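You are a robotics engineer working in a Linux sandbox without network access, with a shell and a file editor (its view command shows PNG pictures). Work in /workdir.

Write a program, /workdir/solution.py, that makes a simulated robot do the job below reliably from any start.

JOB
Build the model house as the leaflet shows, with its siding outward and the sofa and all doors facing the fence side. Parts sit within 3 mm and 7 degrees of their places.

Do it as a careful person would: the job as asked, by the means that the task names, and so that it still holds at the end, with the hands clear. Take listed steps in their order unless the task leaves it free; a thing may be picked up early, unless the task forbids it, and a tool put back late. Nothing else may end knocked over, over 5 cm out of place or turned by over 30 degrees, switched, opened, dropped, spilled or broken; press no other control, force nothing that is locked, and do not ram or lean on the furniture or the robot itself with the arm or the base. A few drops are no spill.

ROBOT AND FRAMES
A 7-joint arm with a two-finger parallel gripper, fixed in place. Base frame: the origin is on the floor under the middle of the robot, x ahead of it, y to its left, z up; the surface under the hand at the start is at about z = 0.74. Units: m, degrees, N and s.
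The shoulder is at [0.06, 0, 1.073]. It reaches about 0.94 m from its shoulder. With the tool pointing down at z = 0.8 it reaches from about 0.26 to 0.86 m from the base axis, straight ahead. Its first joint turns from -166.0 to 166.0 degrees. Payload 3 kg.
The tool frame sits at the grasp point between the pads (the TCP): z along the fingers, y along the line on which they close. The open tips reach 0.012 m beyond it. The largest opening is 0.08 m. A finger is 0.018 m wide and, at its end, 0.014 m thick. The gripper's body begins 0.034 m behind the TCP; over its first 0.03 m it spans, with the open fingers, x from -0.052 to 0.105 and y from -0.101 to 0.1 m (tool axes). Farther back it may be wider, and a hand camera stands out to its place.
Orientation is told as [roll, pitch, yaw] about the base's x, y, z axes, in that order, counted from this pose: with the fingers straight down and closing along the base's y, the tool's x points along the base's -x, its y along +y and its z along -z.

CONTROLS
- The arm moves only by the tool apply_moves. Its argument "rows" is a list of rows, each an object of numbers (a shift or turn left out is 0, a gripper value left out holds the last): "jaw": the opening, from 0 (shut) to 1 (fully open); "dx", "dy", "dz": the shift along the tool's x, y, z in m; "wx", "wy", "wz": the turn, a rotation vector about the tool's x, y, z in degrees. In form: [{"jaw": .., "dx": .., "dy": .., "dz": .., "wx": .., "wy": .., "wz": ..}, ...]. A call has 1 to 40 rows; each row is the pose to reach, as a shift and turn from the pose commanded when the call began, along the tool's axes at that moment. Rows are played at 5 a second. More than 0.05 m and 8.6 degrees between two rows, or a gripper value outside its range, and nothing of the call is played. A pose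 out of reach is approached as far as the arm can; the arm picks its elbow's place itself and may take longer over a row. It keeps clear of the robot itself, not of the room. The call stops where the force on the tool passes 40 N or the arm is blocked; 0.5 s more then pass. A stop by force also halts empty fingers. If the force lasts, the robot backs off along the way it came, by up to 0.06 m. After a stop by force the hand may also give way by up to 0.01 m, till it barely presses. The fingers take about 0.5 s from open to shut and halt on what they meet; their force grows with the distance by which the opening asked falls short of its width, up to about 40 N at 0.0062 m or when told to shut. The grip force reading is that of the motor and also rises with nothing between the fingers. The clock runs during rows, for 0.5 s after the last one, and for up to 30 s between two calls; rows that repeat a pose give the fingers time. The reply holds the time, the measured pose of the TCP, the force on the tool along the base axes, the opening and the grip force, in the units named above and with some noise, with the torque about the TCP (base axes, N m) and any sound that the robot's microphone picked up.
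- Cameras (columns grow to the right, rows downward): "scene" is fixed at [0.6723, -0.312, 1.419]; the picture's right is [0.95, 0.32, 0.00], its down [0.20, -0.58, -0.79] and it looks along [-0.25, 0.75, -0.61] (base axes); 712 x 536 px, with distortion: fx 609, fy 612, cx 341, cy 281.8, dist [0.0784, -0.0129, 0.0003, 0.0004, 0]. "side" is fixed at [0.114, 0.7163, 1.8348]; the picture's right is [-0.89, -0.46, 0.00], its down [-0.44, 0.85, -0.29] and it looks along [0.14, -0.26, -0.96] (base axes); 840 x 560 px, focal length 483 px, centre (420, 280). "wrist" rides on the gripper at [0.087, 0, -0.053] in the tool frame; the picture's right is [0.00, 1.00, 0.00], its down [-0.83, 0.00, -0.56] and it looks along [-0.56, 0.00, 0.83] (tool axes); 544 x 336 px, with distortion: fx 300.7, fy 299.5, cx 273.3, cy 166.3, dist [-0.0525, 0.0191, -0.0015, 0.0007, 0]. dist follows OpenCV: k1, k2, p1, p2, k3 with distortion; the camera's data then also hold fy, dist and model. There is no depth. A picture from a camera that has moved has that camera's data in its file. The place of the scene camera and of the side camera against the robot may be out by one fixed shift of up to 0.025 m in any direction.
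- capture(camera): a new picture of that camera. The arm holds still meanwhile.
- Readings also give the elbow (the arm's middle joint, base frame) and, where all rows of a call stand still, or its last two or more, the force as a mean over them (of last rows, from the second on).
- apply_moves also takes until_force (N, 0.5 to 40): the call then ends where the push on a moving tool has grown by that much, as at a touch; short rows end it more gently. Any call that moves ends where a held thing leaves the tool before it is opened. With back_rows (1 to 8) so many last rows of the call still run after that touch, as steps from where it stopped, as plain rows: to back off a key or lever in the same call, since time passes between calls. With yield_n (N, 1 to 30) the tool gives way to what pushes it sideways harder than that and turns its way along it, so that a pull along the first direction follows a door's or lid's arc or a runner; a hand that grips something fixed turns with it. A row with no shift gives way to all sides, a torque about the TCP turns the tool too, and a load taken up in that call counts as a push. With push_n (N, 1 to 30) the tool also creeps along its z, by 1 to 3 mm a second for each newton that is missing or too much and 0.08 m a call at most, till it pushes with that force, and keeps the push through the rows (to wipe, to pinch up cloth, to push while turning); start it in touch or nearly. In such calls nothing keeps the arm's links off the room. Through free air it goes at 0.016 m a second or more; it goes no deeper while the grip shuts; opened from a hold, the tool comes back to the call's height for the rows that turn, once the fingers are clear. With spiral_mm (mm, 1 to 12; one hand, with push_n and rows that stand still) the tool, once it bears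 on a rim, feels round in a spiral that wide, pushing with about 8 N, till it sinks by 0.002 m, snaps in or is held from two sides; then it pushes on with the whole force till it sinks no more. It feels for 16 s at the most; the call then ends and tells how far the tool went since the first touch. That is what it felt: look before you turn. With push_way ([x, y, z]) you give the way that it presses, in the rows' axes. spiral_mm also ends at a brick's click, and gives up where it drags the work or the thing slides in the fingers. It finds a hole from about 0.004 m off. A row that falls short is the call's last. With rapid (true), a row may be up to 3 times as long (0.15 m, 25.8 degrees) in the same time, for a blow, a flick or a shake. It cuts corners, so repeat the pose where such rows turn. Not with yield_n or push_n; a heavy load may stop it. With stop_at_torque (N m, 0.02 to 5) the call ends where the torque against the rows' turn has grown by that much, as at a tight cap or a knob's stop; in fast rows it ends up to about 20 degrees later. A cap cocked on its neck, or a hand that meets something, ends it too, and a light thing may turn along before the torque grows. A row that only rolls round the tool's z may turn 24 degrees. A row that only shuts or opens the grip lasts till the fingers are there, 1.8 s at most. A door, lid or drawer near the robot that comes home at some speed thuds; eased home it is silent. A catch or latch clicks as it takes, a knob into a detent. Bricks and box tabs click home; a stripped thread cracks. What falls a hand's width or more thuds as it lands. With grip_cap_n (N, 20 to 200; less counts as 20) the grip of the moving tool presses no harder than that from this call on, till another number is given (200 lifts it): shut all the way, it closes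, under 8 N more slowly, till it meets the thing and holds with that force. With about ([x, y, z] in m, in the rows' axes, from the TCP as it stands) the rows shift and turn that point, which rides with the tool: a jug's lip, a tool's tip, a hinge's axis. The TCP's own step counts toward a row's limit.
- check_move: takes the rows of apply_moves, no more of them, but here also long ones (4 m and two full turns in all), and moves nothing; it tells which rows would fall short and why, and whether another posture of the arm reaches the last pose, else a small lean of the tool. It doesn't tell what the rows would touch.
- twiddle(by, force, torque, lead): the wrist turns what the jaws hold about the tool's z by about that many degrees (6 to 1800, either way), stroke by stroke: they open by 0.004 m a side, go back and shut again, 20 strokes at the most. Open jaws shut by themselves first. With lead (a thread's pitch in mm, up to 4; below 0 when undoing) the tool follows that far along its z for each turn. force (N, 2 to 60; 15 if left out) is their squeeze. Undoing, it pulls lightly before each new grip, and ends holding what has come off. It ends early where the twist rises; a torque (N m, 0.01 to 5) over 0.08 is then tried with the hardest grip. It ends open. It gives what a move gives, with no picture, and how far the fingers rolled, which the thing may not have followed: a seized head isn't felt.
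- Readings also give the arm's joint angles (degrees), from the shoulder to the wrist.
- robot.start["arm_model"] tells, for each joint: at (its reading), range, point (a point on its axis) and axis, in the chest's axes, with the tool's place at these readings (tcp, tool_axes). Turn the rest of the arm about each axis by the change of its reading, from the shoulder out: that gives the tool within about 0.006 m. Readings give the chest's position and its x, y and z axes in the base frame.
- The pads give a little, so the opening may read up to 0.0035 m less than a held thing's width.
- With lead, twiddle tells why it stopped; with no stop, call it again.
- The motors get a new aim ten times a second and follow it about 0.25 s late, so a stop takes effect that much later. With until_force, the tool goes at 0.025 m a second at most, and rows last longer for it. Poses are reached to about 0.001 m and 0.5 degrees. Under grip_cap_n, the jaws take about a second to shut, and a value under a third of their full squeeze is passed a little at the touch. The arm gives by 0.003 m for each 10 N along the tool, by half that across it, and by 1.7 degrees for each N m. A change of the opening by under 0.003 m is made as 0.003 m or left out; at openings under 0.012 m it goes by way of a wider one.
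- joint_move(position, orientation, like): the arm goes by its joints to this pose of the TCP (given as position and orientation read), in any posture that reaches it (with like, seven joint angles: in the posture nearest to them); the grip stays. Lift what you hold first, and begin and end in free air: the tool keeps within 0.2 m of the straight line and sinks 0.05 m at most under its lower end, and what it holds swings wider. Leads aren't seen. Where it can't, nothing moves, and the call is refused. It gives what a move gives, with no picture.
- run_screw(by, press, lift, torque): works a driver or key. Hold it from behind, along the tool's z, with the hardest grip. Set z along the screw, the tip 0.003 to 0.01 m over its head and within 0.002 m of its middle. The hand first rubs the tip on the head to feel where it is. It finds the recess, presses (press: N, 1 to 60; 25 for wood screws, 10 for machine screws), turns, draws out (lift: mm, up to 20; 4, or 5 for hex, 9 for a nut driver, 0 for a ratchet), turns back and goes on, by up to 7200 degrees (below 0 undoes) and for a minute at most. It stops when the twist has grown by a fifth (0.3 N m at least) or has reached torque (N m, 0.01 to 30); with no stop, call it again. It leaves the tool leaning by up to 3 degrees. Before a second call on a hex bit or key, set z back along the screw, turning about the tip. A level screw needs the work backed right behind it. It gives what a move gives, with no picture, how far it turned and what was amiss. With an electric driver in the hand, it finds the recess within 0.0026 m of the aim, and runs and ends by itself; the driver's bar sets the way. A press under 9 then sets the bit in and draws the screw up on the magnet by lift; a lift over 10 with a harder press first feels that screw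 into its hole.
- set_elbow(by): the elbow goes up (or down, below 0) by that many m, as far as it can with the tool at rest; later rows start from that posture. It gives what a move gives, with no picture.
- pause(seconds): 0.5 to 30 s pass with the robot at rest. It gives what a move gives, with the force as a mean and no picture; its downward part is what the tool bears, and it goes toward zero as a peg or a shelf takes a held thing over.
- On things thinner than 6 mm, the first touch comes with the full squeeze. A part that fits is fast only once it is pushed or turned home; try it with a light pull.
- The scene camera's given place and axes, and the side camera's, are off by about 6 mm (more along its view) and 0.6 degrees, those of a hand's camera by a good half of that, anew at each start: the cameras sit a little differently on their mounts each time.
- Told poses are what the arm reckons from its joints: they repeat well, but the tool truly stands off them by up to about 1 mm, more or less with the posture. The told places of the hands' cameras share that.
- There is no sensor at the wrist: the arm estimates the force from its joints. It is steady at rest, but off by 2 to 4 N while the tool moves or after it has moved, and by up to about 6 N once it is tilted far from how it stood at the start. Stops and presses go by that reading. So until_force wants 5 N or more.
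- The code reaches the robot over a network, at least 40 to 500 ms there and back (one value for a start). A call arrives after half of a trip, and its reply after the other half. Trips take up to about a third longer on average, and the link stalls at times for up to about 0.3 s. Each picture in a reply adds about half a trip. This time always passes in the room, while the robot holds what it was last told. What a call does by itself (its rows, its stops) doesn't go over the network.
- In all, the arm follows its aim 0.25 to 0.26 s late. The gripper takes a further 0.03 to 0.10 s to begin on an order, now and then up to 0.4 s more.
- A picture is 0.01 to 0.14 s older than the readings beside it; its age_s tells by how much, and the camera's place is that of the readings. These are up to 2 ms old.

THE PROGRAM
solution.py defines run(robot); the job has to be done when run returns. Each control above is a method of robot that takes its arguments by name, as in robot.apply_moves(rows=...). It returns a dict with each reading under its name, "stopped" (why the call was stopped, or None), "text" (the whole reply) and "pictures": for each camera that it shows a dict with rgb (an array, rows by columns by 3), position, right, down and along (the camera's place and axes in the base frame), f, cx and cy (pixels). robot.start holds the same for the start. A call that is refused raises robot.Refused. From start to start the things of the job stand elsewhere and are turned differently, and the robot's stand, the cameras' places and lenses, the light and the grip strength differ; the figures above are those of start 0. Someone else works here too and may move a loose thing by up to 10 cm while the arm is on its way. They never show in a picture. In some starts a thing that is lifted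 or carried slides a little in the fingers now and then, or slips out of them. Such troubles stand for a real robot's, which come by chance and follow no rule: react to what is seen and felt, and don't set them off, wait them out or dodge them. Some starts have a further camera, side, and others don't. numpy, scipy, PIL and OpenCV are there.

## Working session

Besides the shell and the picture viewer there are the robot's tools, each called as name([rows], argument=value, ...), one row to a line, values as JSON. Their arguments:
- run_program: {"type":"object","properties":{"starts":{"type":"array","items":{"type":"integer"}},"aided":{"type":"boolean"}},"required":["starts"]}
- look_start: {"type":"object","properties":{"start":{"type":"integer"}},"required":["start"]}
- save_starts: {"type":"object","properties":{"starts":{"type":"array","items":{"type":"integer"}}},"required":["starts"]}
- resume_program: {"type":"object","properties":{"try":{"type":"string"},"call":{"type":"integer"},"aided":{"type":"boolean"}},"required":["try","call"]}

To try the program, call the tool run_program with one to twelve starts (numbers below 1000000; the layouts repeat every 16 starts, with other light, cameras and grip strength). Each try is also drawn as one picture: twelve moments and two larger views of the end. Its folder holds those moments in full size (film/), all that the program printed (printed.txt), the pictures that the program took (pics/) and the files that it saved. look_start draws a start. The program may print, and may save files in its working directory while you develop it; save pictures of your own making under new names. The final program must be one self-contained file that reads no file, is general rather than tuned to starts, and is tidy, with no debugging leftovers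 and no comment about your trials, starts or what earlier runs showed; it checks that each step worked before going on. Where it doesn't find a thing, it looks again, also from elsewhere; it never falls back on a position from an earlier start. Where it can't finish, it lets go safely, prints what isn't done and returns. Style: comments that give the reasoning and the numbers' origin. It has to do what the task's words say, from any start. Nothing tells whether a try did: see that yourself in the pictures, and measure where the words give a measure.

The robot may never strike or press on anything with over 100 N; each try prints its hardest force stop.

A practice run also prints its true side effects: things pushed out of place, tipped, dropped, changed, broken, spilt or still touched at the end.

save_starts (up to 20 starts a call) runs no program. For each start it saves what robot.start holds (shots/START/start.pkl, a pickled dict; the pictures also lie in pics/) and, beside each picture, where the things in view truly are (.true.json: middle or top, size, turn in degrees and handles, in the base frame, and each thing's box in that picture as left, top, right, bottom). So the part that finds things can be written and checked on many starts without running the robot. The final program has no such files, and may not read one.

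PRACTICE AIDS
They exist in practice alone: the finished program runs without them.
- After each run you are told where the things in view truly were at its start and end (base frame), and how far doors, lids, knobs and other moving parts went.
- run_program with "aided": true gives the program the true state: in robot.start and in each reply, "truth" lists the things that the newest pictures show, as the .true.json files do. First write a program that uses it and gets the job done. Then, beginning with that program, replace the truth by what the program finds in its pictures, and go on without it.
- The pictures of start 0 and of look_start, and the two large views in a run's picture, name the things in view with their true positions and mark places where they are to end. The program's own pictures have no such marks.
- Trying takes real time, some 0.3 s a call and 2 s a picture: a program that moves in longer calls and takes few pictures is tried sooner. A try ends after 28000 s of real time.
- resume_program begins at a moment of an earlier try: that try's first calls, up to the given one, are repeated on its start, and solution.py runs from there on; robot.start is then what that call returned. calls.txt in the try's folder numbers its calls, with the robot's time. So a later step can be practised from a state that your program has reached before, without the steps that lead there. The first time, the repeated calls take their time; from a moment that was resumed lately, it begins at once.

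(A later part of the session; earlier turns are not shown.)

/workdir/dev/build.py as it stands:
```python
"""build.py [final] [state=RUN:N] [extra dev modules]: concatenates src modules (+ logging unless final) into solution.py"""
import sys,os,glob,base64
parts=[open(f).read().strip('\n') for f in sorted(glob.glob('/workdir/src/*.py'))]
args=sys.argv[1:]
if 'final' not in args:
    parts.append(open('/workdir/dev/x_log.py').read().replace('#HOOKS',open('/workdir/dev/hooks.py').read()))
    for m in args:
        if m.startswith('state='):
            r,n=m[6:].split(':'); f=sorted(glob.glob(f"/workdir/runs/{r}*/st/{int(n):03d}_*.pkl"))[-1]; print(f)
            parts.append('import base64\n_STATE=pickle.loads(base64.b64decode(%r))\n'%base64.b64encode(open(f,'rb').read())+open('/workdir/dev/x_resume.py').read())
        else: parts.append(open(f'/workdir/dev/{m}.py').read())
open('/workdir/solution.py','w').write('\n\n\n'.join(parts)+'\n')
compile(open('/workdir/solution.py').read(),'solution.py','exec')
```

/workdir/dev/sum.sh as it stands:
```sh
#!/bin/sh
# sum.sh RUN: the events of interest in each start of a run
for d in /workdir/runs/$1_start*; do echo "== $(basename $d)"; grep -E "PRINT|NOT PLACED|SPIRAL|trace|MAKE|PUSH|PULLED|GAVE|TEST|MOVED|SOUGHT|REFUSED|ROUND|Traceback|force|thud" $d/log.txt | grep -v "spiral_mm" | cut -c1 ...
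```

run_program(starts=[275,279,280,281,282,283], aided=true)

```text
start 275: the program ran to its end; ended at 1124 s after 456 calls; force stops 0; side effects: none; picture: runs/043_start275/film.png
truly, at the start (base frame, m): garden base middle [0.333, 0.487, 0.75], turned -46.0 degrees; end wall middle [0.084, 0.72, 0.789], turned -54.0 degrees; end wall middle [0.12, 0.747, 0.789], turned -54.0 degrees; window wall middle [0.157, 0.773, 0.785], turned -54.0 degrees; door wall middle [0.048, 0.693, 0.785], turned -54.0 degrees; fence panel middle [0.185, 0.85, 0.768], turned -54.0 degrees; fence panel middle [0.238, 0.777, 0.768], turned -54.0 degrees; model sofa middle [0.134, 0.42, 0.753], turned -65.0 degrees; model water heater middle [0.046, 0.474, 0.763], turned -138.0 degrees; attic floor middle [0.783, 0.393, 0.753], turned 134.0 degrees; house roof middle [0.534, 0.311, 0.768], turned -119.0 degrees; chimney middle [0.426, 0.096, 0.761], turned 148.0 degrees; model garage middle [0.692, 0.155, 0.762], turned 58.0 degrees; garage roof middle [0.41, 0.167, 0.748], turned -46.0 degrees; model pool middle [0.221, 0.336, 0.75], turned -104.0 degrees; model doghouse middle [0.65, 0.266, 0.755], turned 94.0 degrees
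truly, at the end (base frame, m): garden base middle [0.333, 0.487, 0.75], turned -46.0 degrees; end wall middle [0.262, 0.61, 0.791], turned -136.0 degrees; end wall middle [0.35, 0.52, 0.791], turned 44.0 degrees; window wall middle [0.338, 0.596, 0.787], turned 134.0 degrees; door wall middle [0.273, 0.533, 0.787], turned -46.0 degrees; fence panel middle [0.185, 0.513, 0.77], turned -46.0 degrees; fence panel middle [0.25, 0.445, 0.77], turned -46.0 degrees; model sofa middle [0.299, 0.583, 0.768], turned -46.0 degrees; model water heater middle [0.339, 0.55, 0.776], turned -176.0 degrees; attic floor middle [0.305, 0.565, 0.835], turned 134.0 degrees; house roof middle [0.306, 0.565, 0.858], turned -46.0 degrees; chimney middle [0.341, 0.527, 0.877], turned 134.0 degrees; model garage middle [0.393, 0.49, 0.777], turned -46.0 degrees; garage roof middle [0.393, 0.49, 0.8], turned 134.0 degrees; model pool middle [0.457, 0.434, 0.765], turned -44.0 degrees; model doghouse middle [0.387, 0.367, 0.77], turned -46.0 degrees
doghouse: it slipped out of the fingers
The house is built.

start 279: the program ran to its end; ended at 1004 s after 424 calls; force stops 0; side effects: none; picture: runs/043_start279/film.png
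truly, at the start (base frame, m): garden base middle [0.356, 0.479, 0.75], turned -44.0 degrees; end wall middle [0.0, 0.629, 0.789], turned -54.0 degrees; end wall middle [0.037, 0.656, 0.789], turned -54.0 degrees; window wall middle [0.074, 0.682, 0.785], turned -54.0 degrees; door wall middle [-0.036, 0.603, 0.785], turned -54.0 degrees; fence panel middle [0.103, 0.758, 0.768], turned -54.0 degrees; fence panel middle [0.155, 0.685, 0.768], turned -54.0 degrees; model sofa middle [0.294, 0.308, 0.753], turned 1.0 degrees; model water heater middle [0.162, 0.472, 0.763], turned -65.0 degrees; attic floor middle [0.625, 0.32, 0.753], turned 136.0 degrees; house roof middle [0.465, 0.205, 0.768], turned -126.0 degrees; chimney middle [0.533, 0.061, 0.761], turned -82.0 degrees; model garage middle [0.601, 0.171, 0.762], turned -135.0 degrees; garage roof middle [0.644, 0.067, 0.748], turned -73.0 degrees; model pool middle [0.164, 0.331, 0.75], turned 121.0 degrees; model doghouse middle [0.736, 0.247, 0.755], turned 15.0 degrees
truly, at the end (base frame, m): garden base middle [0.356, 0.479, 0.75], turned -44.0 degrees; end wall middle [0.28, 0.6, 0.791], turned -134.0 degrees; end wall middle [0.371, 0.513, 0.791], turned 46.0 degrees; window wall middle [0.357, 0.589, 0.787], turned 136.0 degrees; door wall middle [0.294, 0.524, 0.787], turned -44.0 degrees; fence panel middle [0.275, 0.435, 0.77], turned -44.0 degrees; fence panel middle [0.207, 0.5, 0.77], turned -44.0 degrees; model water heater middle [0.36, 0.543, 0.776], turned -105.0 degrees; attic floor middle [0.325, 0.557, 0.835], turned 137.0 degrees; house roof middle [0.325, 0.556, 0.858], turned -44.0 degrees; chimney middle [0.363, 0.52, 0.877], turned -44.0 degrees; model garage middle [0.416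, 0.485, 0.777], turned -44.0 degrees; garage roof middle [0.416, 0.485, 0.8], turned 136.0 degrees; model pool middle [0.482, 0.431, 0.765], turned 173.0 degrees; model doghouse middle [0.414, 0.361, 0.77], turned -44.0 degrees; leaflet middle [0.575, 0.657, 0.873], turned -36.0 degrees
garage: it slipped out of the fingers
doghouse: it isn't where it was
The house is built.

start 280: the program ran to its end; ended at 1135 s after 471 calls; force stops 0; side effects: none; picture: runs/043_start280/film.png
truly, at the start (base frame, m): garden base middle [0.292, 0.506, 0.75], turned -45.0 degrees; end wall middle [0.006, 0.606, 0.789], turned -44.0 degrees; end wall middle [0.037, 0.639, 0.789], turned -44.0 degrees; window wall middle [0.068, 0.671, 0.785], turned -44.0 degrees; door wall middle [-0.025, 0.574, 0.785], turned -44.0 degrees; fence panel middle [0.082, 0.752, 0.768], turned -44.0 degrees; fence panel middle [0.147, 0.69, 0.768], turned -44.0 degrees; model sofa middle [-0.071, 0.526, 0.753], turned -111.0 degrees; model water heater middle [0.121, 0.399, 0.763], turned -135.0 degrees; attic floor middle [0.509, 0.352, 0.753], turned -40.0 degrees; house roof middle [0.431, 0.219, 0.768], turned -45.0 degrees; chimney middle [0.293, 0.166, 0.761], turned -56.0 degrees; model garage middle [0.673, 0.278, 0.762], turned 134.0 degrees; garage roof middle [0.626, 0.154, 0.748], turned 64.0 degrees; model pool middle [0.259, 0.275, 0.75], turned -70.0 degrees; model doghouse middle [0.772, 0.309, 0.755], turned -23.0 degrees
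truly, at the end (base frame, m): garden base middle [0.292, 0.506, 0.75], turned -45.0 degrees; end wall middle [0.22, 0.629, 0.791], turned -135.0 degrees; end wall middle [0.308, 0.539, 0.791], turned 44.0 degrees; window wall middle [0.296, 0.615, 0.787], turned 135.0 degrees; door wall middle [0.232, 0.552, 0.787], turned -45.0 degrees; fence panel middle [0.209, 0.464, 0.77], turned -46.0 degrees; fence panel middle [0.143, 0.531, 0.77], turned -46.0 degrees; model sofa middle [0.257, 0.602, 0.768], turned -45.0 degrees; model water heater middle [0.297, 0.569, 0.776], turned -136.0 degrees; attic floor middle [0.264, 0.584, 0.835], turned -45.0 degrees; house roof middle [0.264, 0.584, 0.858], turned -45.0 degrees; chimney middle [0.301, 0.547, 0.877], turned -45.0 degrees; model garage middle [0.352, 0.509, 0.777], turned -46.0 degrees; garage roof middle [0.352, 0.509, 0.8], turned 135.0 degrees; model pool middle [0.415, 0.453, 0.765], turned -2.0 degrees; model doghouse middle [0.347, 0.386, 0.77], turned -45.0 degrees
sofa: it slipped out of the fingers
house roof: it slipped out of the fingers
house roof: it slipped out of the fingers
The house is built.

start 281: the program ran to its end; ended at 1221 s after 485 calls; force stops 0; side effects: none; picture: runs/043_start281/film.png
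truly, at the start (base frame, m): garden base middle [0.5, 0.178, 0.75], turned 94.0 degrees; end wall middle [0.481, 0.501, 0.789], turned -82.0 degrees; end wall middle [0.526, 0.508, 0.789], turned -82.0 degrees; window wall middle [0.57, 0.515, 0.785], turned -82.0 degrees; door wall middle [0.437, 0.495, 0.785], turned -82.0 degrees; fence panel middle [0.631, 0.569, 0.768], turned -82.0 degrees; fence panel middle [0.644, 0.48, 0.768], turned -82.0 degrees; model sofa middle [0.274, 0.476, 0.753], turned 40.0 degrees; model water heater middle [0.297, 0.004, 0.763], turned 137.0 degrees; attic floor middle [0.558, -0.084, 0.753], turned -91.0 degrees; house roof middle [0.412, -0.089, 0.768], turned -85.0 degrees; chimney middle [0.308, -0.1, 0.761], turned 132.0 degrees; model garage middle [0.539, -0.308, 0.762], turned 116.0 degrees; garage roof middle [0.387, -0.264, 0.748], turned -63.0 degrees; model pool middle [0.309, 0.15, 0.75], turned -14.0 degrees; model doghouse middle [0.602, -0.188, 0.755], turned -113.0 degrees
truly, at the end (base frame, m): garden base middle [0.5, 0.178, 0.75], turned 94.0 degrees; end wall middle [0.475, 0.038, 0.791], turned 4.0 degrees; end wall middle [0.466, 0.164, 0.791], turned -176.0 degrees; window wall middle [0.425, 0.098, 0.787], turned -86.0 degrees; door wall middle [0.515, 0.104, 0.787], turned 94.0 degrees; fence panel middle [0.596, 0.062, 0.77], turned -86.0 degrees; fence panel middle [0.589, 0.156, 0.77], turned 94.0 degrees; model sofa middle [0.464, 0.082, 0.768], turned 94.0 degrees; model water heater middle [0.454, 0.134, 0.776], turned 129.0 degrees; attic floor middle [0.47, 0.1, 0.835], turned -86.0 degrees; house roof middle [0.47, 0.101, 0.858], turned 94.0 degrees; chimney middle [0.466, 0.153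, 0.877], turned -176.0 degrees; model garage middle [0.453, 0.215, 0.777], turned 94.0 degrees; garage roof middle [0.453, 0.214, 0.8], turned -86.0 degrees; model pool middle [0.44, 0.298, 0.765], turned 36.0 degrees; model doghouse middle [0.536, 0.304, 0.77], turned 94.0 degrees
doghouse: it slipped out of the fingers
The house is built.

start 282: the program ran to its end; ended at 865 s after 371 calls; force stops 0; side effects: none; picture: runs/043_start282/film.png
truly, at the start (base frame, m): garden base middle [0.487, 0.083, 0.75], turned -77.0 degrees; end wall middle [0.422, 0.399, 0.789], turned -76.0 degrees; end wall middle [0.466, 0.41, 0.789], turned -76.0 degrees; window wall middle [0.51, 0.422, 0.785], turned -76.0 degrees; door wall middle [0.379, 0.388, 0.785], turned -76.0 degrees; fence panel middle [0.564, 0.482, 0.768], turned -76.0 degrees; fence panel middle [0.587, 0.395, 0.768], turned -76.0 degrees; model sofa middle [0.269, 0.438, 0.753], turned 121.0 degrees; model water heater middle [0.28, 0.045, 0.763], turned 54.0 degrees; attic floor middle [0.597, -0.217, 0.753], turned -71.0 degrees; house roof middle [0.405, -0.204, 0.768], turned -94.0 degrees; chimney middle [0.499, -0.209, 0.761], turned -120.0 degrees; model garage middle [0.631, -0.353, 0.762], turned 102.0 degrees; garage roof middle [0.296, -0.351, 0.748], turned 163.0 degrees; model pool middle [0.295, -0.221, 0.75], turned 105.0 degrees; model doghouse middle [0.465, -0.335, 0.755], turned 141.0 degrees
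truly, at the end (base frame, m): garden base middle [0.486, 0.082, 0.75], turned -77.0 degrees; end wall middle [0.489, 0.225, 0.791], turned -167.0 degrees; end wall middle [0.517, 0.102, 0.791], turned 13.0 degrees; window wall middle [0.547, 0.174, 0.787], turned 103.0 degrees; door wall middle [0.459, 0.153, 0.787], turned -77.0 degrees; fence panel middle [0.393, 0.09, 0.77], turned -77.0 degrees; fence panel middle [0.373, 0.182, 0.77], turned -77.0 degrees; model sofa middle [0.507, 0.183, 0.768], turned -77.0 degrees; model water heater middle [0.524, 0.134, 0.776], turned 54.0 degrees; attic floor middle [0.504, 0.164, 0.835], turned 103.0 degrees; house roof middle [0.503, 0.163, 0.858], turned -77.0 degrees; chimney middle [0.514, 0.113, 0.877], turned -77.0 degrees; model garage middle [0.539, 0.053, 0.777], turned -77.0 degrees; garage roof middle [0.539, 0.053, 0.8], turned -77.0 degrees; model pool middle [0.564, -0.027, 0.765], turned -117.0 degrees; model doghouse middle [0.47, -0.048, 0.77], turned -77.0 degrees
The house is built.

start 283: the program ran to its end; ended at 939 s after 369 calls; force stops 0; side effects: none; picture: runs/043_start283/film.png
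truly, at the start (base frame, m): garden base middle [0.559, 0.143, 0.75], turned -84.0 degrees; end wall middle [0.539, 0.456, 0.789], turned -75.0 degrees; end wall middle [0.583, 0.467, 0.789], turned -75.0 degrees; window wall middle [0.627, 0.479, 0.785], turned -75.0 degrees; door wall middle [0.496, 0.444, 0.785], turned -75.0 degrees; fence panel middle [0.681, 0.54, 0.768], turned -75.0 degrees; fence panel middle [0.704, 0.453, 0.768], turned -75.0 degrees; model sofa middle [0.39, 0.18, 0.753], turned -38.0 degrees; model water heater middle [0.384, 0.055, 0.763], turned 114.0 degrees; attic floor middle [0.714, -0.352, 0.753], turned 47.0 degrees; house roof middle [0.532, -0.172, 0.768], turned -100.0 degrees; chimney middle [0.736, -0.173, 0.761], turned -156.0 degrees; model garage middle [0.391, -0.247, 0.762], turned 74.0 degrees; garage roof middle [0.525, -0.361, 0.748], turned -94.0 degrees; model pool middle [0.416, -0.149, 0.75], turned 111.0 degrees; model doghouse middle [0.814, -0.142, 0.755], turned -100.0 degrees
truly, at the end (base frame, m): garden base middle [0.559, 0.143, 0.75], turned -84.0 degrees; end wall middle [0.581, 0.283, 0.791], turned -175.0 degrees; end wall middle [0.593, 0.158, 0.791], turned 5.0 degrees; window wall middle [0.631, 0.225, 0.787], turned 95.0 degrees; door wall middle [0.542, 0.216, 0.787], turned -85.0 degrees; fence panel middle [0.46, 0.256, 0.77], turned 96.0 degrees; fence panel middle [0.469, 0.162, 0.77], turned -84.0 degrees; model sofa middle [0.593, 0.239, 0.768], turned -85.0 degrees; model water heater middle [0.604, 0.188, 0.776], turned 131.0 degrees; attic floor middle [0.587, 0.221, 0.835], turned 95.0 degrees; house roof middle [0.586, 0.221, 0.858], turned -84.0 degrees; chimney middle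 [0.591, 0.169, 0.877], turned -174.0 degrees; model garage middle [0.608, 0.107, 0.777], turned -85.0 degrees; garage roof middle [0.608, 0.107, 0.8], turned -85.0 degrees; model pool middle [0.623, 0.024, 0.765], turned -157.0 degrees; model doghouse middle [0.526, 0.015, 0.77], turned -85.0 degrees
The house is built.
```

```bash
cd /workdir; sh dev/sum.sh 043 150 | grep -v "  trace"
```

```text
== 043_start275
[266 610s cpu130] PRINT doghouse: it slipped out of the fingers
[397 975s cpu254] PULLED [ -5. -35.   0.]
[456 1124s cpu305] PRINT The house is built.
== 043_start279
[158 349s cpu82] PRINT garage: it slipped out of the fingers
[239 564s cpu146]   see_held e0.67 p0.65 -0.3 -0.0 4.1 -0.0 0.1 0.0 MOVED vs truth [ 0.2  0.4 -1. ] yaw 0.3 tilt 1
[290 664s cpu161] PRINT doghouse: it isn't where it was
[424 1004s cpu283] PRINT The house is built.
== 043_start280
[42 117s cpu51] PRINT sofa: it slipped out of the fingers
[267 614s cpu151] PRINT house roof: it slipped out of the fingers
[294 695s cpu180] PRINT house roof: it slipped out of the fingers
[456 1092s cpu310]   SPIRAL [ 0.2 -0.3 -7.6] -2.3 0.0 7.3 -0.5 0.5 0.4
[471 1135s cpu332] PRINT The house is built.
== 043_start281
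[268 626s cpu125]   see_held e0.54 p0.74 0.1 -0.2 0.1 -0.3 -1.2 -0.0 MOVED vs truth [-0.4 -1.4 -0.8] yaw 0.2 tilt 1
[311 739s cpu145]   call apply_moves {} stopped: stopped in row 7: the held thing left the tool; the commanded pose is now the measured one ['heard: t
[311 739s cpu145] PRINT doghouse: it slipped out of the fingers
[485 1221s cpu290] PRINT The house is built.
== 043_start282
[231 534s cpu124]   see_held e0.69 p0.82 0.1 -0.1 -1.4 -0.2 -0.6 -0.0 MOVED vs truth [0.  0.8 0.5] yaw -0.4 tilt 1
[275 634s cpu136]   SPIRAL [-2.8 -0.2 -4.7] -0.5 2.8 4.7 0.5 0.0 0.1
[371 865s cpu212] PRINT The house is built.
== 043_start283
[277 685s cpu138]   SPIRAL [-0.1 -1.  -5.3] 2.7 0.2 4.7 0.1 0.1 0.0
[369 939s cpu223] PRINT The house is built.
```

```bash
cd /workdir; python dev/build.py final; python dev/lint.py; cmp solution.py bak/final_043.py && echo same; wc -l solution.py; ls runs | tail -8
```

```text
unused []
same
2697 solution.py
042_start277
042_start278
043_start275
043_start279
043_start280
043_start281
043_start282
043_start283
```

run_program(starts=[284,285,286,287,288,289], aided=false)

```text
start 284: the program ran to its end; ended at 1653 s after 623 calls; force stops 0; side effects: none; picture: runs/044_start284/film.png
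truly, at the start (base frame, m): garden base middle [0.272, 0.536, 0.75], turned -47.0 degrees; end wall middle [-0.035, 0.734, 0.789], turned -64.0 degrees; end wall middle [0.006, 0.754, 0.789], turned -64.0 degrees; window wall middle [0.046, 0.774, 0.785], turned -64.0 degrees; door wall middle [-0.075, 0.714, 0.785], turned -64.0 degrees; fence panel middle [0.087, 0.845, 0.768], turned -64.0 degrees; fence panel middle [0.127, 0.764, 0.768], turned -64.0 degrees; model sofa middle [-0.095, 0.603, 0.753], turned 61.0 degrees; model water heater middle [0.377, 0.081, 0.763], turned 117.0 degrees; attic floor middle [0.533, 0.359, 0.753], turned -44.0 degrees; house roof middle [0.392, 0.225, 0.768], turned -150.0 degrees; chimney middle [0.269, 0.316, 0.761], turned -137.0 degrees; model garage middle [0.621, 0.107, 0.762], turned 58.0 degrees; garage roof middle [0.464, 0.098, 0.748], turned -106.0 degrees; model pool middle [0.11, 0.458, 0.75], turned -147.0 degrees; model doghouse middle [0.617, 0.416, 0.755], turned 129.0 degrees
truly, at the end (base frame, m): garden base middle [0.273, 0.536, 0.75], turned -47.0 degrees; end wall middle [0.204, 0.661, 0.791], turned -137.0 degrees; end wall middle [0.29, 0.568, 0.791], turned 43.0 degrees; window wall middle [0.28, 0.645, 0.787], turned 133.0 degrees; door wall middle [0.214, 0.584, 0.787], turned -47.0 degrees; fence panel middle [0.125, 0.565, 0.77], turned 133.0 degrees; fence panel middle [0.189, 0.496, 0.77], turned -47.0 degrees; model sofa middle [0.241, 0.634, 0.768], turned -47.0 degrees; model water heater middle [0.281, 0.599, 0.776], turned 173.0 degrees; attic floor middle [0.247, 0.614, 0.835], turned -47.0 degrees; house roof middle [0.247, 0.615, 0.858], turned -47.0 degrees; chimney middle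 [0.282, 0.577, 0.877], turned -137.0 degrees; model garage middle [0.334, 0.537, 0.777], turned -47.0 degrees; garage roof middle [0.334, 0.537, 0.8], turned -47.0 degrees; model pool middle [0.395, 0.479, 0.765], turned -117.0 degrees; model doghouse middle [0.324, 0.414, 0.77], turned -47.0 degrees
sofa: it isn't where it was
door wall: it slipped out of the fingers
right fence: it slipped out of the fingers
left fence: it slipped out of the fingers
left fence: it doesn't seem to sit right
The house is built.

start 285: the program ran to its end; ended at 960 s after 374 calls; force stops 1, the hardest at 40 N; side effects: none; picture: runs/044_start285/film.png
truly, at the start (base frame, m): garden base middle [0.305, 0.425, 0.75], turned -45.0 degrees; end wall middle [0.101, 0.659, 0.789], turned -19.0 degrees; end wall middle [0.116, 0.702, 0.789], turned -19.0 degrees; window wall middle [0.131, 0.744, 0.785], turned -19.0 degrees; door wall middle [0.086, 0.617, 0.785], turned -19.0 degrees; fence panel middle [0.111, 0.823, 0.768], turned -19.0 degrees; fence panel middle [0.196, 0.793, 0.768], turned -19.0 degrees; model sofa middle [0.118, 0.315, 0.753], turned -15.0 degrees; model water heater middle [0.145, 0.376, 0.763], turned 62.0 degrees; attic floor middle [0.6, 0.28, 0.753], turned -37.0 degrees; house roof middle [0.456, 0.2, 0.768], turned -50.0 degrees; chimney middle [0.208, 0.275, 0.761], turned 46.0 degrees; model garage middle [0.291, 0.181, 0.762], turned 33.0 degrees; garage roof middle [0.602, 0.011, 0.748], turned -37.0 degrees; model pool middle [0.042, 0.496, 0.75], turned 165.0 degrees; model doghouse middle [0.49, 0.481, 0.755], turned 31.0 degrees
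truly, at the end (base frame, m): garden base middle [0.304, 0.425, 0.75], turned -45.0 degrees; end wall middle [0.231, 0.548, 0.791], turned -135.0 degrees; end wall middle [0.32, 0.459, 0.791], turned 46.0 degrees; window wall middle [0.307, 0.535, 0.787], turned 135.0 degrees; door wall middle [0.244, 0.471, 0.787], turned -45.0 degrees; fence panel middle [0.156, 0.448, 0.77], turned -44.0 degrees; fence panel middle [0.223, 0.382, 0.77], turned -45.0 degrees; model sofa middle [0.268, 0.521, 0.768], turned -44.0 degrees; model water heater middle [0.309, 0.489, 0.776], turned 58.0 degrees; attic floor middle [0.276, 0.504, 0.835], turned 135.0 degrees; house roof middle [0.275, 0.504, 0.858], turned -44.0 degrees; chimney middle [0.312, 0.467, 0.877], turned 46.0 degrees; model garage middle [0.365, 0.429, 0.777], turned -44.0 degrees; garage roof middle [0.365, 0.429, 0.8], turned 136.0 degrees; model pool middle [0.43, 0.375, 0.765], turned -162.0 degrees; model doghouse middle [0.361, 0.307, 0.77], turned -45.0 degrees
The house is built.

start 286: the program ran to its end; ended at 1111 s after 454 calls; force stops 0; side effects: none; picture: runs/044_start286/film.png
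truly, at the start (base frame, m): garden base middle [0.522, 0.267, 0.75], turned -89.0 degrees; end wall middle [0.468, 0.633, 0.789], turned -108.0 degrees; end wall middle [0.511, 0.619, 0.789], turned -108.0 degrees; window wall middle [0.554, 0.605, 0.785], turned -108.0 degrees; door wall middle [0.425, 0.646, 0.785], turned -108.0 degrees; fence panel middle [0.632, 0.628, 0.768], turned -108.0 degrees; fence panel middle [0.605, 0.542, 0.768], turned -108.0 degrees; model sofa middle [0.358, 0.424, 0.753], turned 64.0 degrees; model water heater middle [0.352, 0.255, 0.763], turned -70.0 degrees; attic floor middle [0.55, 0.005, 0.753], turned -90.0 degrees; house roof middle [0.423, -0.007, 0.768], turned -89.0 degrees; chimney middle [0.284, 0.442, 0.761], turned 169.0 degrees; model garage middle [0.636, -0.194, 0.762], turned 58.0 degrees; garage roof middle [0.388, -0.175, 0.748], turned -107.0 degrees; model pool middle [0.268, 0.233, 0.75], turned -22.0 degrees; model doghouse middle [0.73, -0.062, 0.755], turned -73.0 degrees
truly, at the end (base frame, m): garden base middle [0.52, 0.264, 0.75], turned -88.0 degrees; end wall middle [0.551, 0.403, 0.791], turned -178.0 degrees; end wall middle [0.555, 0.277, 0.791], turned 2.0 degrees; window wall middle [0.598, 0.342, 0.787], turned 92.0 degrees; door wall middle [0.508, 0.338, 0.787], turned -88.0 degrees; fence panel middle [0.429, 0.383, 0.77], turned -88.0 degrees; fence panel middle [0.431, 0.289, 0.77], turned -88.0 degrees; model sofa middle [0.56, 0.358, 0.768], turned -88.0 degrees; model water heater middle [0.567, 0.306, 0.776], turned -75.0 degrees; attic floor middle [0.552, 0.34, 0.835], turned -89.0 degrees; house roof middle [0.552, 0.34, 0.858], turned -89.0 degrees; chimney middle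 [0.553, 0.288, 0.877], turned 91.0 degrees; model garage middle [0.567, 0.225, 0.777], turned -88.0 degrees; garage roof middle [0.567, 0.225, 0.8], turned -88.0 degrees; model pool middle [0.575, 0.142, 0.765], turned -123.0 degrees; model doghouse middle [0.479, 0.138, 0.77], turned -88.0 degrees
garage roof: it slipped out of the fingers
doghouse: the jaws didn't close on it
The house is built.

start 287: the program ran to its end; ended at 938 s after 399 calls; force stops 0; side effects: none; picture: runs/044_start287/film.png
truly, at the start (base frame, m): garden base middle [0.345, 0.455, 0.75], turned -49.0 degrees; end wall middle [0.08, 0.618, 0.789], turned -33.0 degrees; end wall middle [0.105, 0.655, 0.789], turned -33.0 degrees; window wall middle [0.129, 0.693, 0.785], turned -33.0 degrees; door wall middle [0.055, 0.58, 0.785], turned -33.0 degrees; fence panel middle [0.129, 0.774, 0.768], turned -33.0 degrees; fence panel middle [0.204, 0.725, 0.768], turned -33.0 degrees; model sofa middle [0.065, 0.465, 0.753], turned -66.0 degrees; model water heater middle [0.177, 0.365, 0.763], turned -69.0 degrees; attic floor middle [0.561, 0.279, 0.753], turned -48.0 degrees; house roof middle [0.466, 0.19, 0.768], turned -47.0 degrees; chimney middle [0.234, 0.254, 0.761], turned 36.0 degrees; model garage middle [0.749, 0.337, 0.762], turned -125.0 degrees; garage roof middle [0.541, 0.053, 0.748], turned 37.0 degrees; model pool middle [0.411, 0.081, 0.75], turned 129.0 degrees; model doghouse middle [0.566, 0.113, 0.755], turned -129.0 degrees
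truly, at the end (base frame, m): garden base middle [0.339, 0.451, 0.75], turned -49.0 degrees; end wall middle [0.276, 0.579, 0.791], turned -140.0 degrees; end wall middle [0.358, 0.483, 0.791], turned 40.0 degrees; window wall middle [0.351, 0.56, 0.787], turned 131.0 degrees; door wall middle [0.283, 0.502, 0.787], turned -49.0 degrees; fence panel middle [0.193, 0.487, 0.77], turned -49.0 degrees; fence panel middle [0.254, 0.415, 0.77], turned -50.0 degrees; model sofa middle [0.312, 0.551, 0.768], turned -49.0 degrees; model water heater middle [0.35, 0.515, 0.776], turned -77.0 degrees; attic floor middle [0.317, 0.531, 0.835], turned -49.0 degrees; house roof middle [0.317, 0.531, 0.858], turned -50.0 degrees; chimney middle [0.35, 0.492, 0.877], turned 40.0 degrees; model garage middle [0.399, 0.45, 0.777], turned -49.0 degrees; garage roof middle [0.399, 0.45, 0.8], turned 131.0 degrees; model pool middle [0.459, 0.39, 0.765], turned -138.0 degrees; model doghouse middle [0.386, 0.328, 0.77], turned -49.0 degrees
doghouse: it isn't where it was
The house is built.

start 288: the program ran to its end; ended at 1044 s after 440 calls; force stops 0; side effects: none; picture: runs/044_start288/film.png
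truly, at the start (base frame, m): garden base middle [0.279, 0.522, 0.75], turned -49.0 degrees; end wall middle [-0.067, 0.662, 0.789], turned -48.0 degrees; end wall middle [-0.033, 0.692, 0.789], turned -48.0 degrees; window wall middle [0.0, 0.722, 0.785], turned -48.0 degrees; door wall middle [-0.1, 0.631, 0.785], turned -48.0 degrees; fence panel middle [0.02, 0.801, 0.768], turned -48.0 degrees; fence panel middle [0.081, 0.734, 0.768], turned -48.0 degrees; model sofa middle [0.013, 0.53, 0.753], turned -120.0 degrees; model water heater middle [0.213, 0.342, 0.763], turned 147.0 degrees; attic floor middle [0.787, 0.31, 0.753], turned -36.0 degrees; house roof middle [0.48, 0.347, 0.768], turned -44.0 degrees; chimney middle [0.367, 0.303, 0.761], turned 49.0 degrees; model garage middle [0.623, 0.244, 0.762], turned -53.0 degrees; garage roof middle [0.625, 0.429, 0.748], turned -157.0 degrees; model pool middle [0.163, 0.398, 0.75], turned 86.0 degrees; model doghouse middle [0.423, 0.262, 0.755], turned -95.0 degrees
truly, at the end (base frame, m): garden base middle [0.279, 0.522, 0.75], turned -49.0 degrees; end wall middle [0.215, 0.649, 0.791], turned -139.0 degrees; end wall middle [0.298, 0.554, 0.791], turned 40.0 degrees; window wall middle [0.291, 0.631, 0.787], turned 131.0 degrees; door wall middle [0.222, 0.573, 0.787], turned -49.0 degrees; fence panel middle [0.132, 0.557, 0.77], turned -49.0 degrees; fence panel middle [0.194, 0.486, 0.77], turned -50.0 degrees; model sofa middle [0.251, 0.621, 0.768], turned -49.0 degrees; model water heater middle [0.289, 0.585, 0.776], turned 158.0 degrees; attic floor middle [0.256, 0.602, 0.835], turned 131.0 degrees; house roof middle [0.256, 0.603, 0.858], turned -49.0 degrees; chimney middle [0.29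, 0.564, 0.877], turned 41.0 degrees; model garage middle [0.339, 0.521, 0.777], turned -49.0 degrees; garage roof middle [0.34, 0.521, 0.8], turned -49.0 degrees; model pool middle [0.399, 0.462, 0.765], turned 127.0 degrees; model doghouse middle [0.326, 0.398, 0.77], turned -49.0 degrees
right wall: it slipped out of the fingers
attic floor: it isn't where it was
The house is built.

start 289: the program ran to its end; ended at 831 s after 365 calls; force stops 0; side effects: none; picture: runs/044_start289/film.png
truly, at the start (base frame, m): garden base middle [0.348, 0.436, 0.75], turned -47.0 degrees; end wall middle [0.064, 0.606, 0.789], turned -29.0 degrees; end wall middle [0.086, 0.646, 0.789], turned -29.0 degrees; window wall middle [0.108, 0.685, 0.785], turned -29.0 degrees; door wall middle [0.042, 0.567, 0.785], turned -29.0 degrees; fence panel middle [0.102, 0.766, 0.768], turned -29.0 degrees; fence panel middle [0.18, 0.723, 0.768], turned -29.0 degrees; model sofa middle [0.354, 0.107, 0.753], turned 75.0 degrees; model water heater middle [0.245, 0.318, 0.763], turned 59.0 degrees; attic floor middle [0.794, 0.217, 0.753], turned 44.0 degrees; house roof middle [0.449, 0.157, 0.768], turned -41.0 degrees; chimney middle [0.286, 0.256, 0.761], turned 37.0 degrees; model garage middle [0.437, 0.014, 0.762], turned -149.0 degrees; garage roof middle [0.581, 0.025, 0.748], turned 154.0 degrees; model pool middle [0.194, 0.25, 0.75], turned -113.0 degrees; model doghouse middle [0.652, 0.277, 0.755], turned 163.0 degrees
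truly, at the end (base frame, m): garden base middle [0.35, 0.43, 0.75], turned -47.0 degrees; end wall middle [0.281, 0.555, 0.791], turned -137.0 degrees; end wall middle [0.368, 0.463, 0.791], turned 43.0 degrees; window wall middle [0.357, 0.539, 0.787], turned 133.0 degrees; door wall middle [0.292, 0.478, 0.787], turned -47.0 degrees; fence panel middle [0.267, 0.39, 0.77], turned -47.0 degrees; fence panel middle [0.202, 0.459, 0.77], turned -47.0 degrees; model sofa middle [0.318, 0.527, 0.768], turned -46.0 degrees; model water heater middle [0.358, 0.493, 0.776], turned 68.0 degrees; attic floor middle [0.324, 0.509, 0.835], turned 133.0 degrees; house roof middle [0.324, 0.509, 0.858], turned -47.0 degrees; chimney middle [0.359, 0.471, 0.877], turned 43.0 degrees; model garage middle [0.41, 0.432, 0.777], turned -47.0 degrees; garage roof middle [0.41, 0.433, 0.8], turned -47.0 degrees; model pool middle [0.472, 0.375, 0.765], turned 171.0 degrees; model doghouse middle [0.403, 0.308, 0.77], turned -47.0 degrees
The house is built.
```

```bash
cd /workdir; ls runs/044_start284 runs/044_start284/film; cat runs/044_start284/printed.txt; ls dev; sed -n 1,140p src/b_kit.py
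```

```text
runs/044_start284:
calls.txt
film
film.png
pics
printed.txt
solution.py

runs/044_start284/film:
00_0s.png
01_48s.png
02_113s.png
03_189s.png
04_266s.png
05_340s.png
06_522s.png
07_648s.png
08_893s.png
09_1283s.png
10_1450s.png
11_1653s.png
sofa: it isn't where it was
door wall: it slipped out of the fingers
right fence: it slipped out of the fingers
left fence: it slipped out of the fingers
left fence: it doesn't seem to sit right
The house is built.
bench
bench.py
build.py
cal008.pkl
crop.py
data.py
ed.py
explib.py
geo.py
held.py
held_eval.py
held_sum.py
heldtest.py
hooks.py
kin.py
land
landstat.py
lg.sh
lg2.sh
lint.py
mc.py
mcdrag.py
mont.py
phys.py
pv.py
replay.py
retrace.py
rng.sh
room.py
show.py
slips.py
st.py
sum.sh
tv.py
why.py
x_bias.py
x_drag.py
x_drag2.py
x_drop.py
x_exp1.py
x_exp2.py
x_finger.py
x_log.py
x_one.py
x_only_survey.py
x_push.py
x_resume.py
x_slide.py
x_survey.py
# ---------------------------------------------------------------- the kit
# All sizes are in mm, measured once on close pictures of the parts. A part's frame has z up,
# its origin in the middle of the face it rests on when built in, and its front (siding, door,
# seat) toward -y. The base's origin is the middle of its lawn, with the fence side toward -y.

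HOUSE_X, HOUSE_Y = -75.0, 35.0
WALL_HIGH, TAB_DEEP = 62.0, 8.0


def above(z):
    return lambda a, b: max(a[2], b[2]) > z + 0.01


def on_front(s, y, cx, wide, z0, z1, paint=None):
    """A painted rectangle on a face that looks toward -y."""
    s.loop(np.array([(cx - wide / 2, y, z0), (cx + wide / 2, y, z0),
                     (cx + wide / 2, y, z1), (cx - wide / 2, y, z1)]), -Y)
    if paint:
        s.spots([(cx + i * wide, y, z0 + k * (z1 - z0))
                 for i in (-0.25, 0, 0.25) for k in (0.25, 0.5, 0.75)], -Y, paint)


def lawn_map():
    """The base's paints every 5 mm: fine enough to tell a fallen wall from the wooden floors."""
    points = np.array(list(itertools.product(range(-165, 166, 5), range(-105, 106, 5), (0, -10))), float)
    paints = np.where(points[:, 2] < 0, "wood", "green")
    for paint, middle, size, is_round in [
            ("grey", (HOUSE_X, -59), (16, 92), False), ("grey", (40, -47), (44, 116), False),
            ("grey", (124, 52), 64, True), ("wood", (124, 52), 51, True),
            ("wood", (HOUSE_X, HOUSE_Y), (133, 96), False),
            ("wood", (40, 45), (49, 67), False), ("wood", (124, -45), (23, 29), False)]:
        paints[np.linalg.norm((points[:, :2] - middle) / size, 2 if is_round else np.inf, axis=1) <= 0.5] = paint
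    return points * MM, paints


def make_base():
    s = Shape().solid(box(330, 210, (-20, 0)), edges=lambda a, b: min(a[2], b[2]) > -1)
    hx, hy = HOUSE_X, HOUSE_Y
    for opening in [(hx, hy - 45, 95.8, 6.7), (hx, hy + 45, 95.8, 6.7),
                    (hx - 63, hy, 6.7, 72.8), (hx + 63, hy, 6.7, 72.8),
                    (-122, -88, 51.2, 5.7), (-28, -88, 51.2, 5.7),
                    (40, 45, 49.2, 67.2), (124, -45, 23.2, 29.2), (-93, 43, 45.2, 21.2)]:
        s.loop(rect(*opening, 0), Z)
    for ring in [(124, 52, 51.2), (124, 52, 64.3), (-41, 49, 19.2)]:
        s.loop(circle(*ring, 0, 48), Z)
    for x, y in ((hx - 8, -14), (hx + 8, -14), (18, 11), (62, 11)):   # path and driveway
        s.line((x, -105, 0), (x, y, 0), Z)
    s.spots([(x, y, 0) for x in (-155, -110, -40, 5, 80, 155) for y in (-70, -40)], Z, "green")
    s.spots([(x, y, 0) for x in (-155, 5, 80) for y in (10, 50, 95)], Z, "green")
    s.spots([(x, y, 0) for x in (-120, -95, -70, -45) for y in (10, 68)], Z, "wood")
    s.spots([(40, y, 0) for y in (-85, -55, -25, -5)], Z, "grey")
    s.spots([(40, 30, 0), (40, 60, 0), (124, 52, 0), (124, -45, 0)], Z, "wood")   # the recesses' floors
    s.finish().paint_map = lawn_map()
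    return s


def make_table():
    """Its origin is the middle of its top, with the robot toward -y."""
    s = Shape().solid(box(1200, 700, (-25, 0)), bevel=2, edges=lambda a, b: min(a[2], b[2]) > -1)
    s.spots([(x, -330, 0) for x in range(-550, 551, 100)], Z, "table")
    s.spots([(x, y, 0) for x in (-580, 580) for y in range(-300, 100, 100)], Z, "table")
    return s.finish()


def make_surroundings():
    """In the table's frame: the wall with its brochure rack, the water cooler and the dispenser."""
    s = Shape()
    for x, y in (((-900, 900), (290, 500)), ((-900, -620), (-150, 290)), ((650, 900), (150, 290))):
        s.solid(box(x, y, (0, 1000)), edges=False)
    return s.finish()


RACK_PITCH = 45.0
RACK_WALL_SLOTS = [(0, k * RACK_PITCH) for k in (-1.5, -0.5, 0.5, 1.5)]
RACK_FENCE_SLOTS = [(x, 135.5) for x in (-45, 45)]


def make_rack(loaded=False):
    """Its origin lies on its top, midway between the two middle wall slots."""
    s = Shape().solid(box(176, (-89, 157), (-18, 0)), edges=above(-18))
    s.spots([(x, y, 0) for x in (-80, -68, 68, 80) for y in range(-80, 100, 30)], Z, "slate")
    s.spots([(x, y, 0) for x in (-70, -25, 25, 70) for y in (110, 150)], Z, "slate")
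    for x, y in () if loaded else RACK_FENCE_SLOTS:
        s.loop(rect(x, y, 51.2, 5.7, 0), Z)
    for (_, y), side in itertools.product(() if loaded else RACK_WALL_SLOTS, (-3.35, 3.35)):
        s.line((-36, y + side, 0), (36, y + side, 0), Z)
    for _, y in RACK_WALL_SLOTS if loaded else ():
        s.solid(box(96, (y - 3, y + 3), (0, WALL_HIGH)), edges=lambda a, b: a[0] != b[0] and a[2] > 0)
        s.spots([(x, y, WALL_HIGH) for x in range(-42, 43, 12)], Z, "wood")
    return s.finish()


def make_leaflet():
    """A board that leans back from its foot, with all the room under it counted as solid."""
    lean = turn(X, 60)
    face = apply(lean, rect(0, 155, 424, 310, 0)) + 2 * Z
    s = Shape().solid(np.r_[face, face * [1, 1, 0], rect(0, 90, 424, 180, 0)], edges=False)
    s.loop(face, lean[:3, 2])
    s.loop(apply(lean, rect(102, 45.5, 108, 69, 0)) + 2 * Z, lean[:3, 2])   # the view from above
    printed = {"green": [(60, 27), (90, 27), (132, 20), (150, 40), (-62, 38), (-85, 22)],
               "red": [(60, 48), (60, 68), (90, 48), (90, 68), (-120, 72), (-105, 68)],
               "paper": [(x, y) for x in (-185, -25, 25, 185) for y in (25, 60)]}
    for paint, places in printed.items():
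        s.spots(apply(lean, [(x, y, 0) for x, y in places]) + 2 * Z, lean[:3, 2], paint)
    return s.finish()


def make_wall(long, windows, door=False, peg=False):
    s = Shape().solid(box(long, 6, (0, WALL_HIGH)))
    s.solid(box(long - 24, 6, (-TAB_DEEP, 0)), edges=False)
    for x in windows:
        on_front(s, -3, x, 22.5, 22.5, 47.5, "glass")
    if door:
        on_front(s, -3, 0, 19, 0, 45, "door")
    if peg:
        s.solid(drum(5, WALL_HIGH, WALL_HIGH + 7.5, 12), edges=False)
    along = np.linspace(-long / 2 + 5, long / 2 - 5, 9)
    s.spots([(x, -3, z) for x in along for z in (52, 57)], -Y, "yellow")
    s.spots([(x, -3, z) for x in along[[0, 1, 2, 6, 7, 8]] for z in (8, 15)], -Y, "yellow")
    s.spots([(x, 3, z) for x in along for z in (15, 35, 55)], Y, "wood")
    s.spots([(x, 0, WALL_HIGH) for x in along], Z, "wood")
    for side in (-1, 1):
        s.spots([(side * long / 2, 0, z) for z in (10, 25, 40, 55)], side * X, "wood")
    return s.finish()


def make_fence():
    s = Shape().solid(box(76, 4.5, (0, 5)), "white", bevel=0.4)
    for x in range(-35, 36, 10):
        s.solid(box((x - 3, x + 3), 4.5, (5, 28)), "white", bevel=0.6, edges=above(5), step=8)
    s.solid(box(70, 3, (16, 20)), edges=False)
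    s.solid(box(50, 4.5, (-TAB_DEEP, 0)), edges=False)
    return s.finish()


def make_sofa():
    s = Shape().solid(box(44, 20, (0, 14)), "blue", bevel=2,
                      edges=lambda a, b: min(a[2], b[2]) < 1 or max(a[1], b[1]) < 0)
    s.solid(box(43.6, (4, 10), (14, 26)), "blue", bevel=2, edges=above(14))
    for x in ((-21.8, -17), (17, 21.8)):
```

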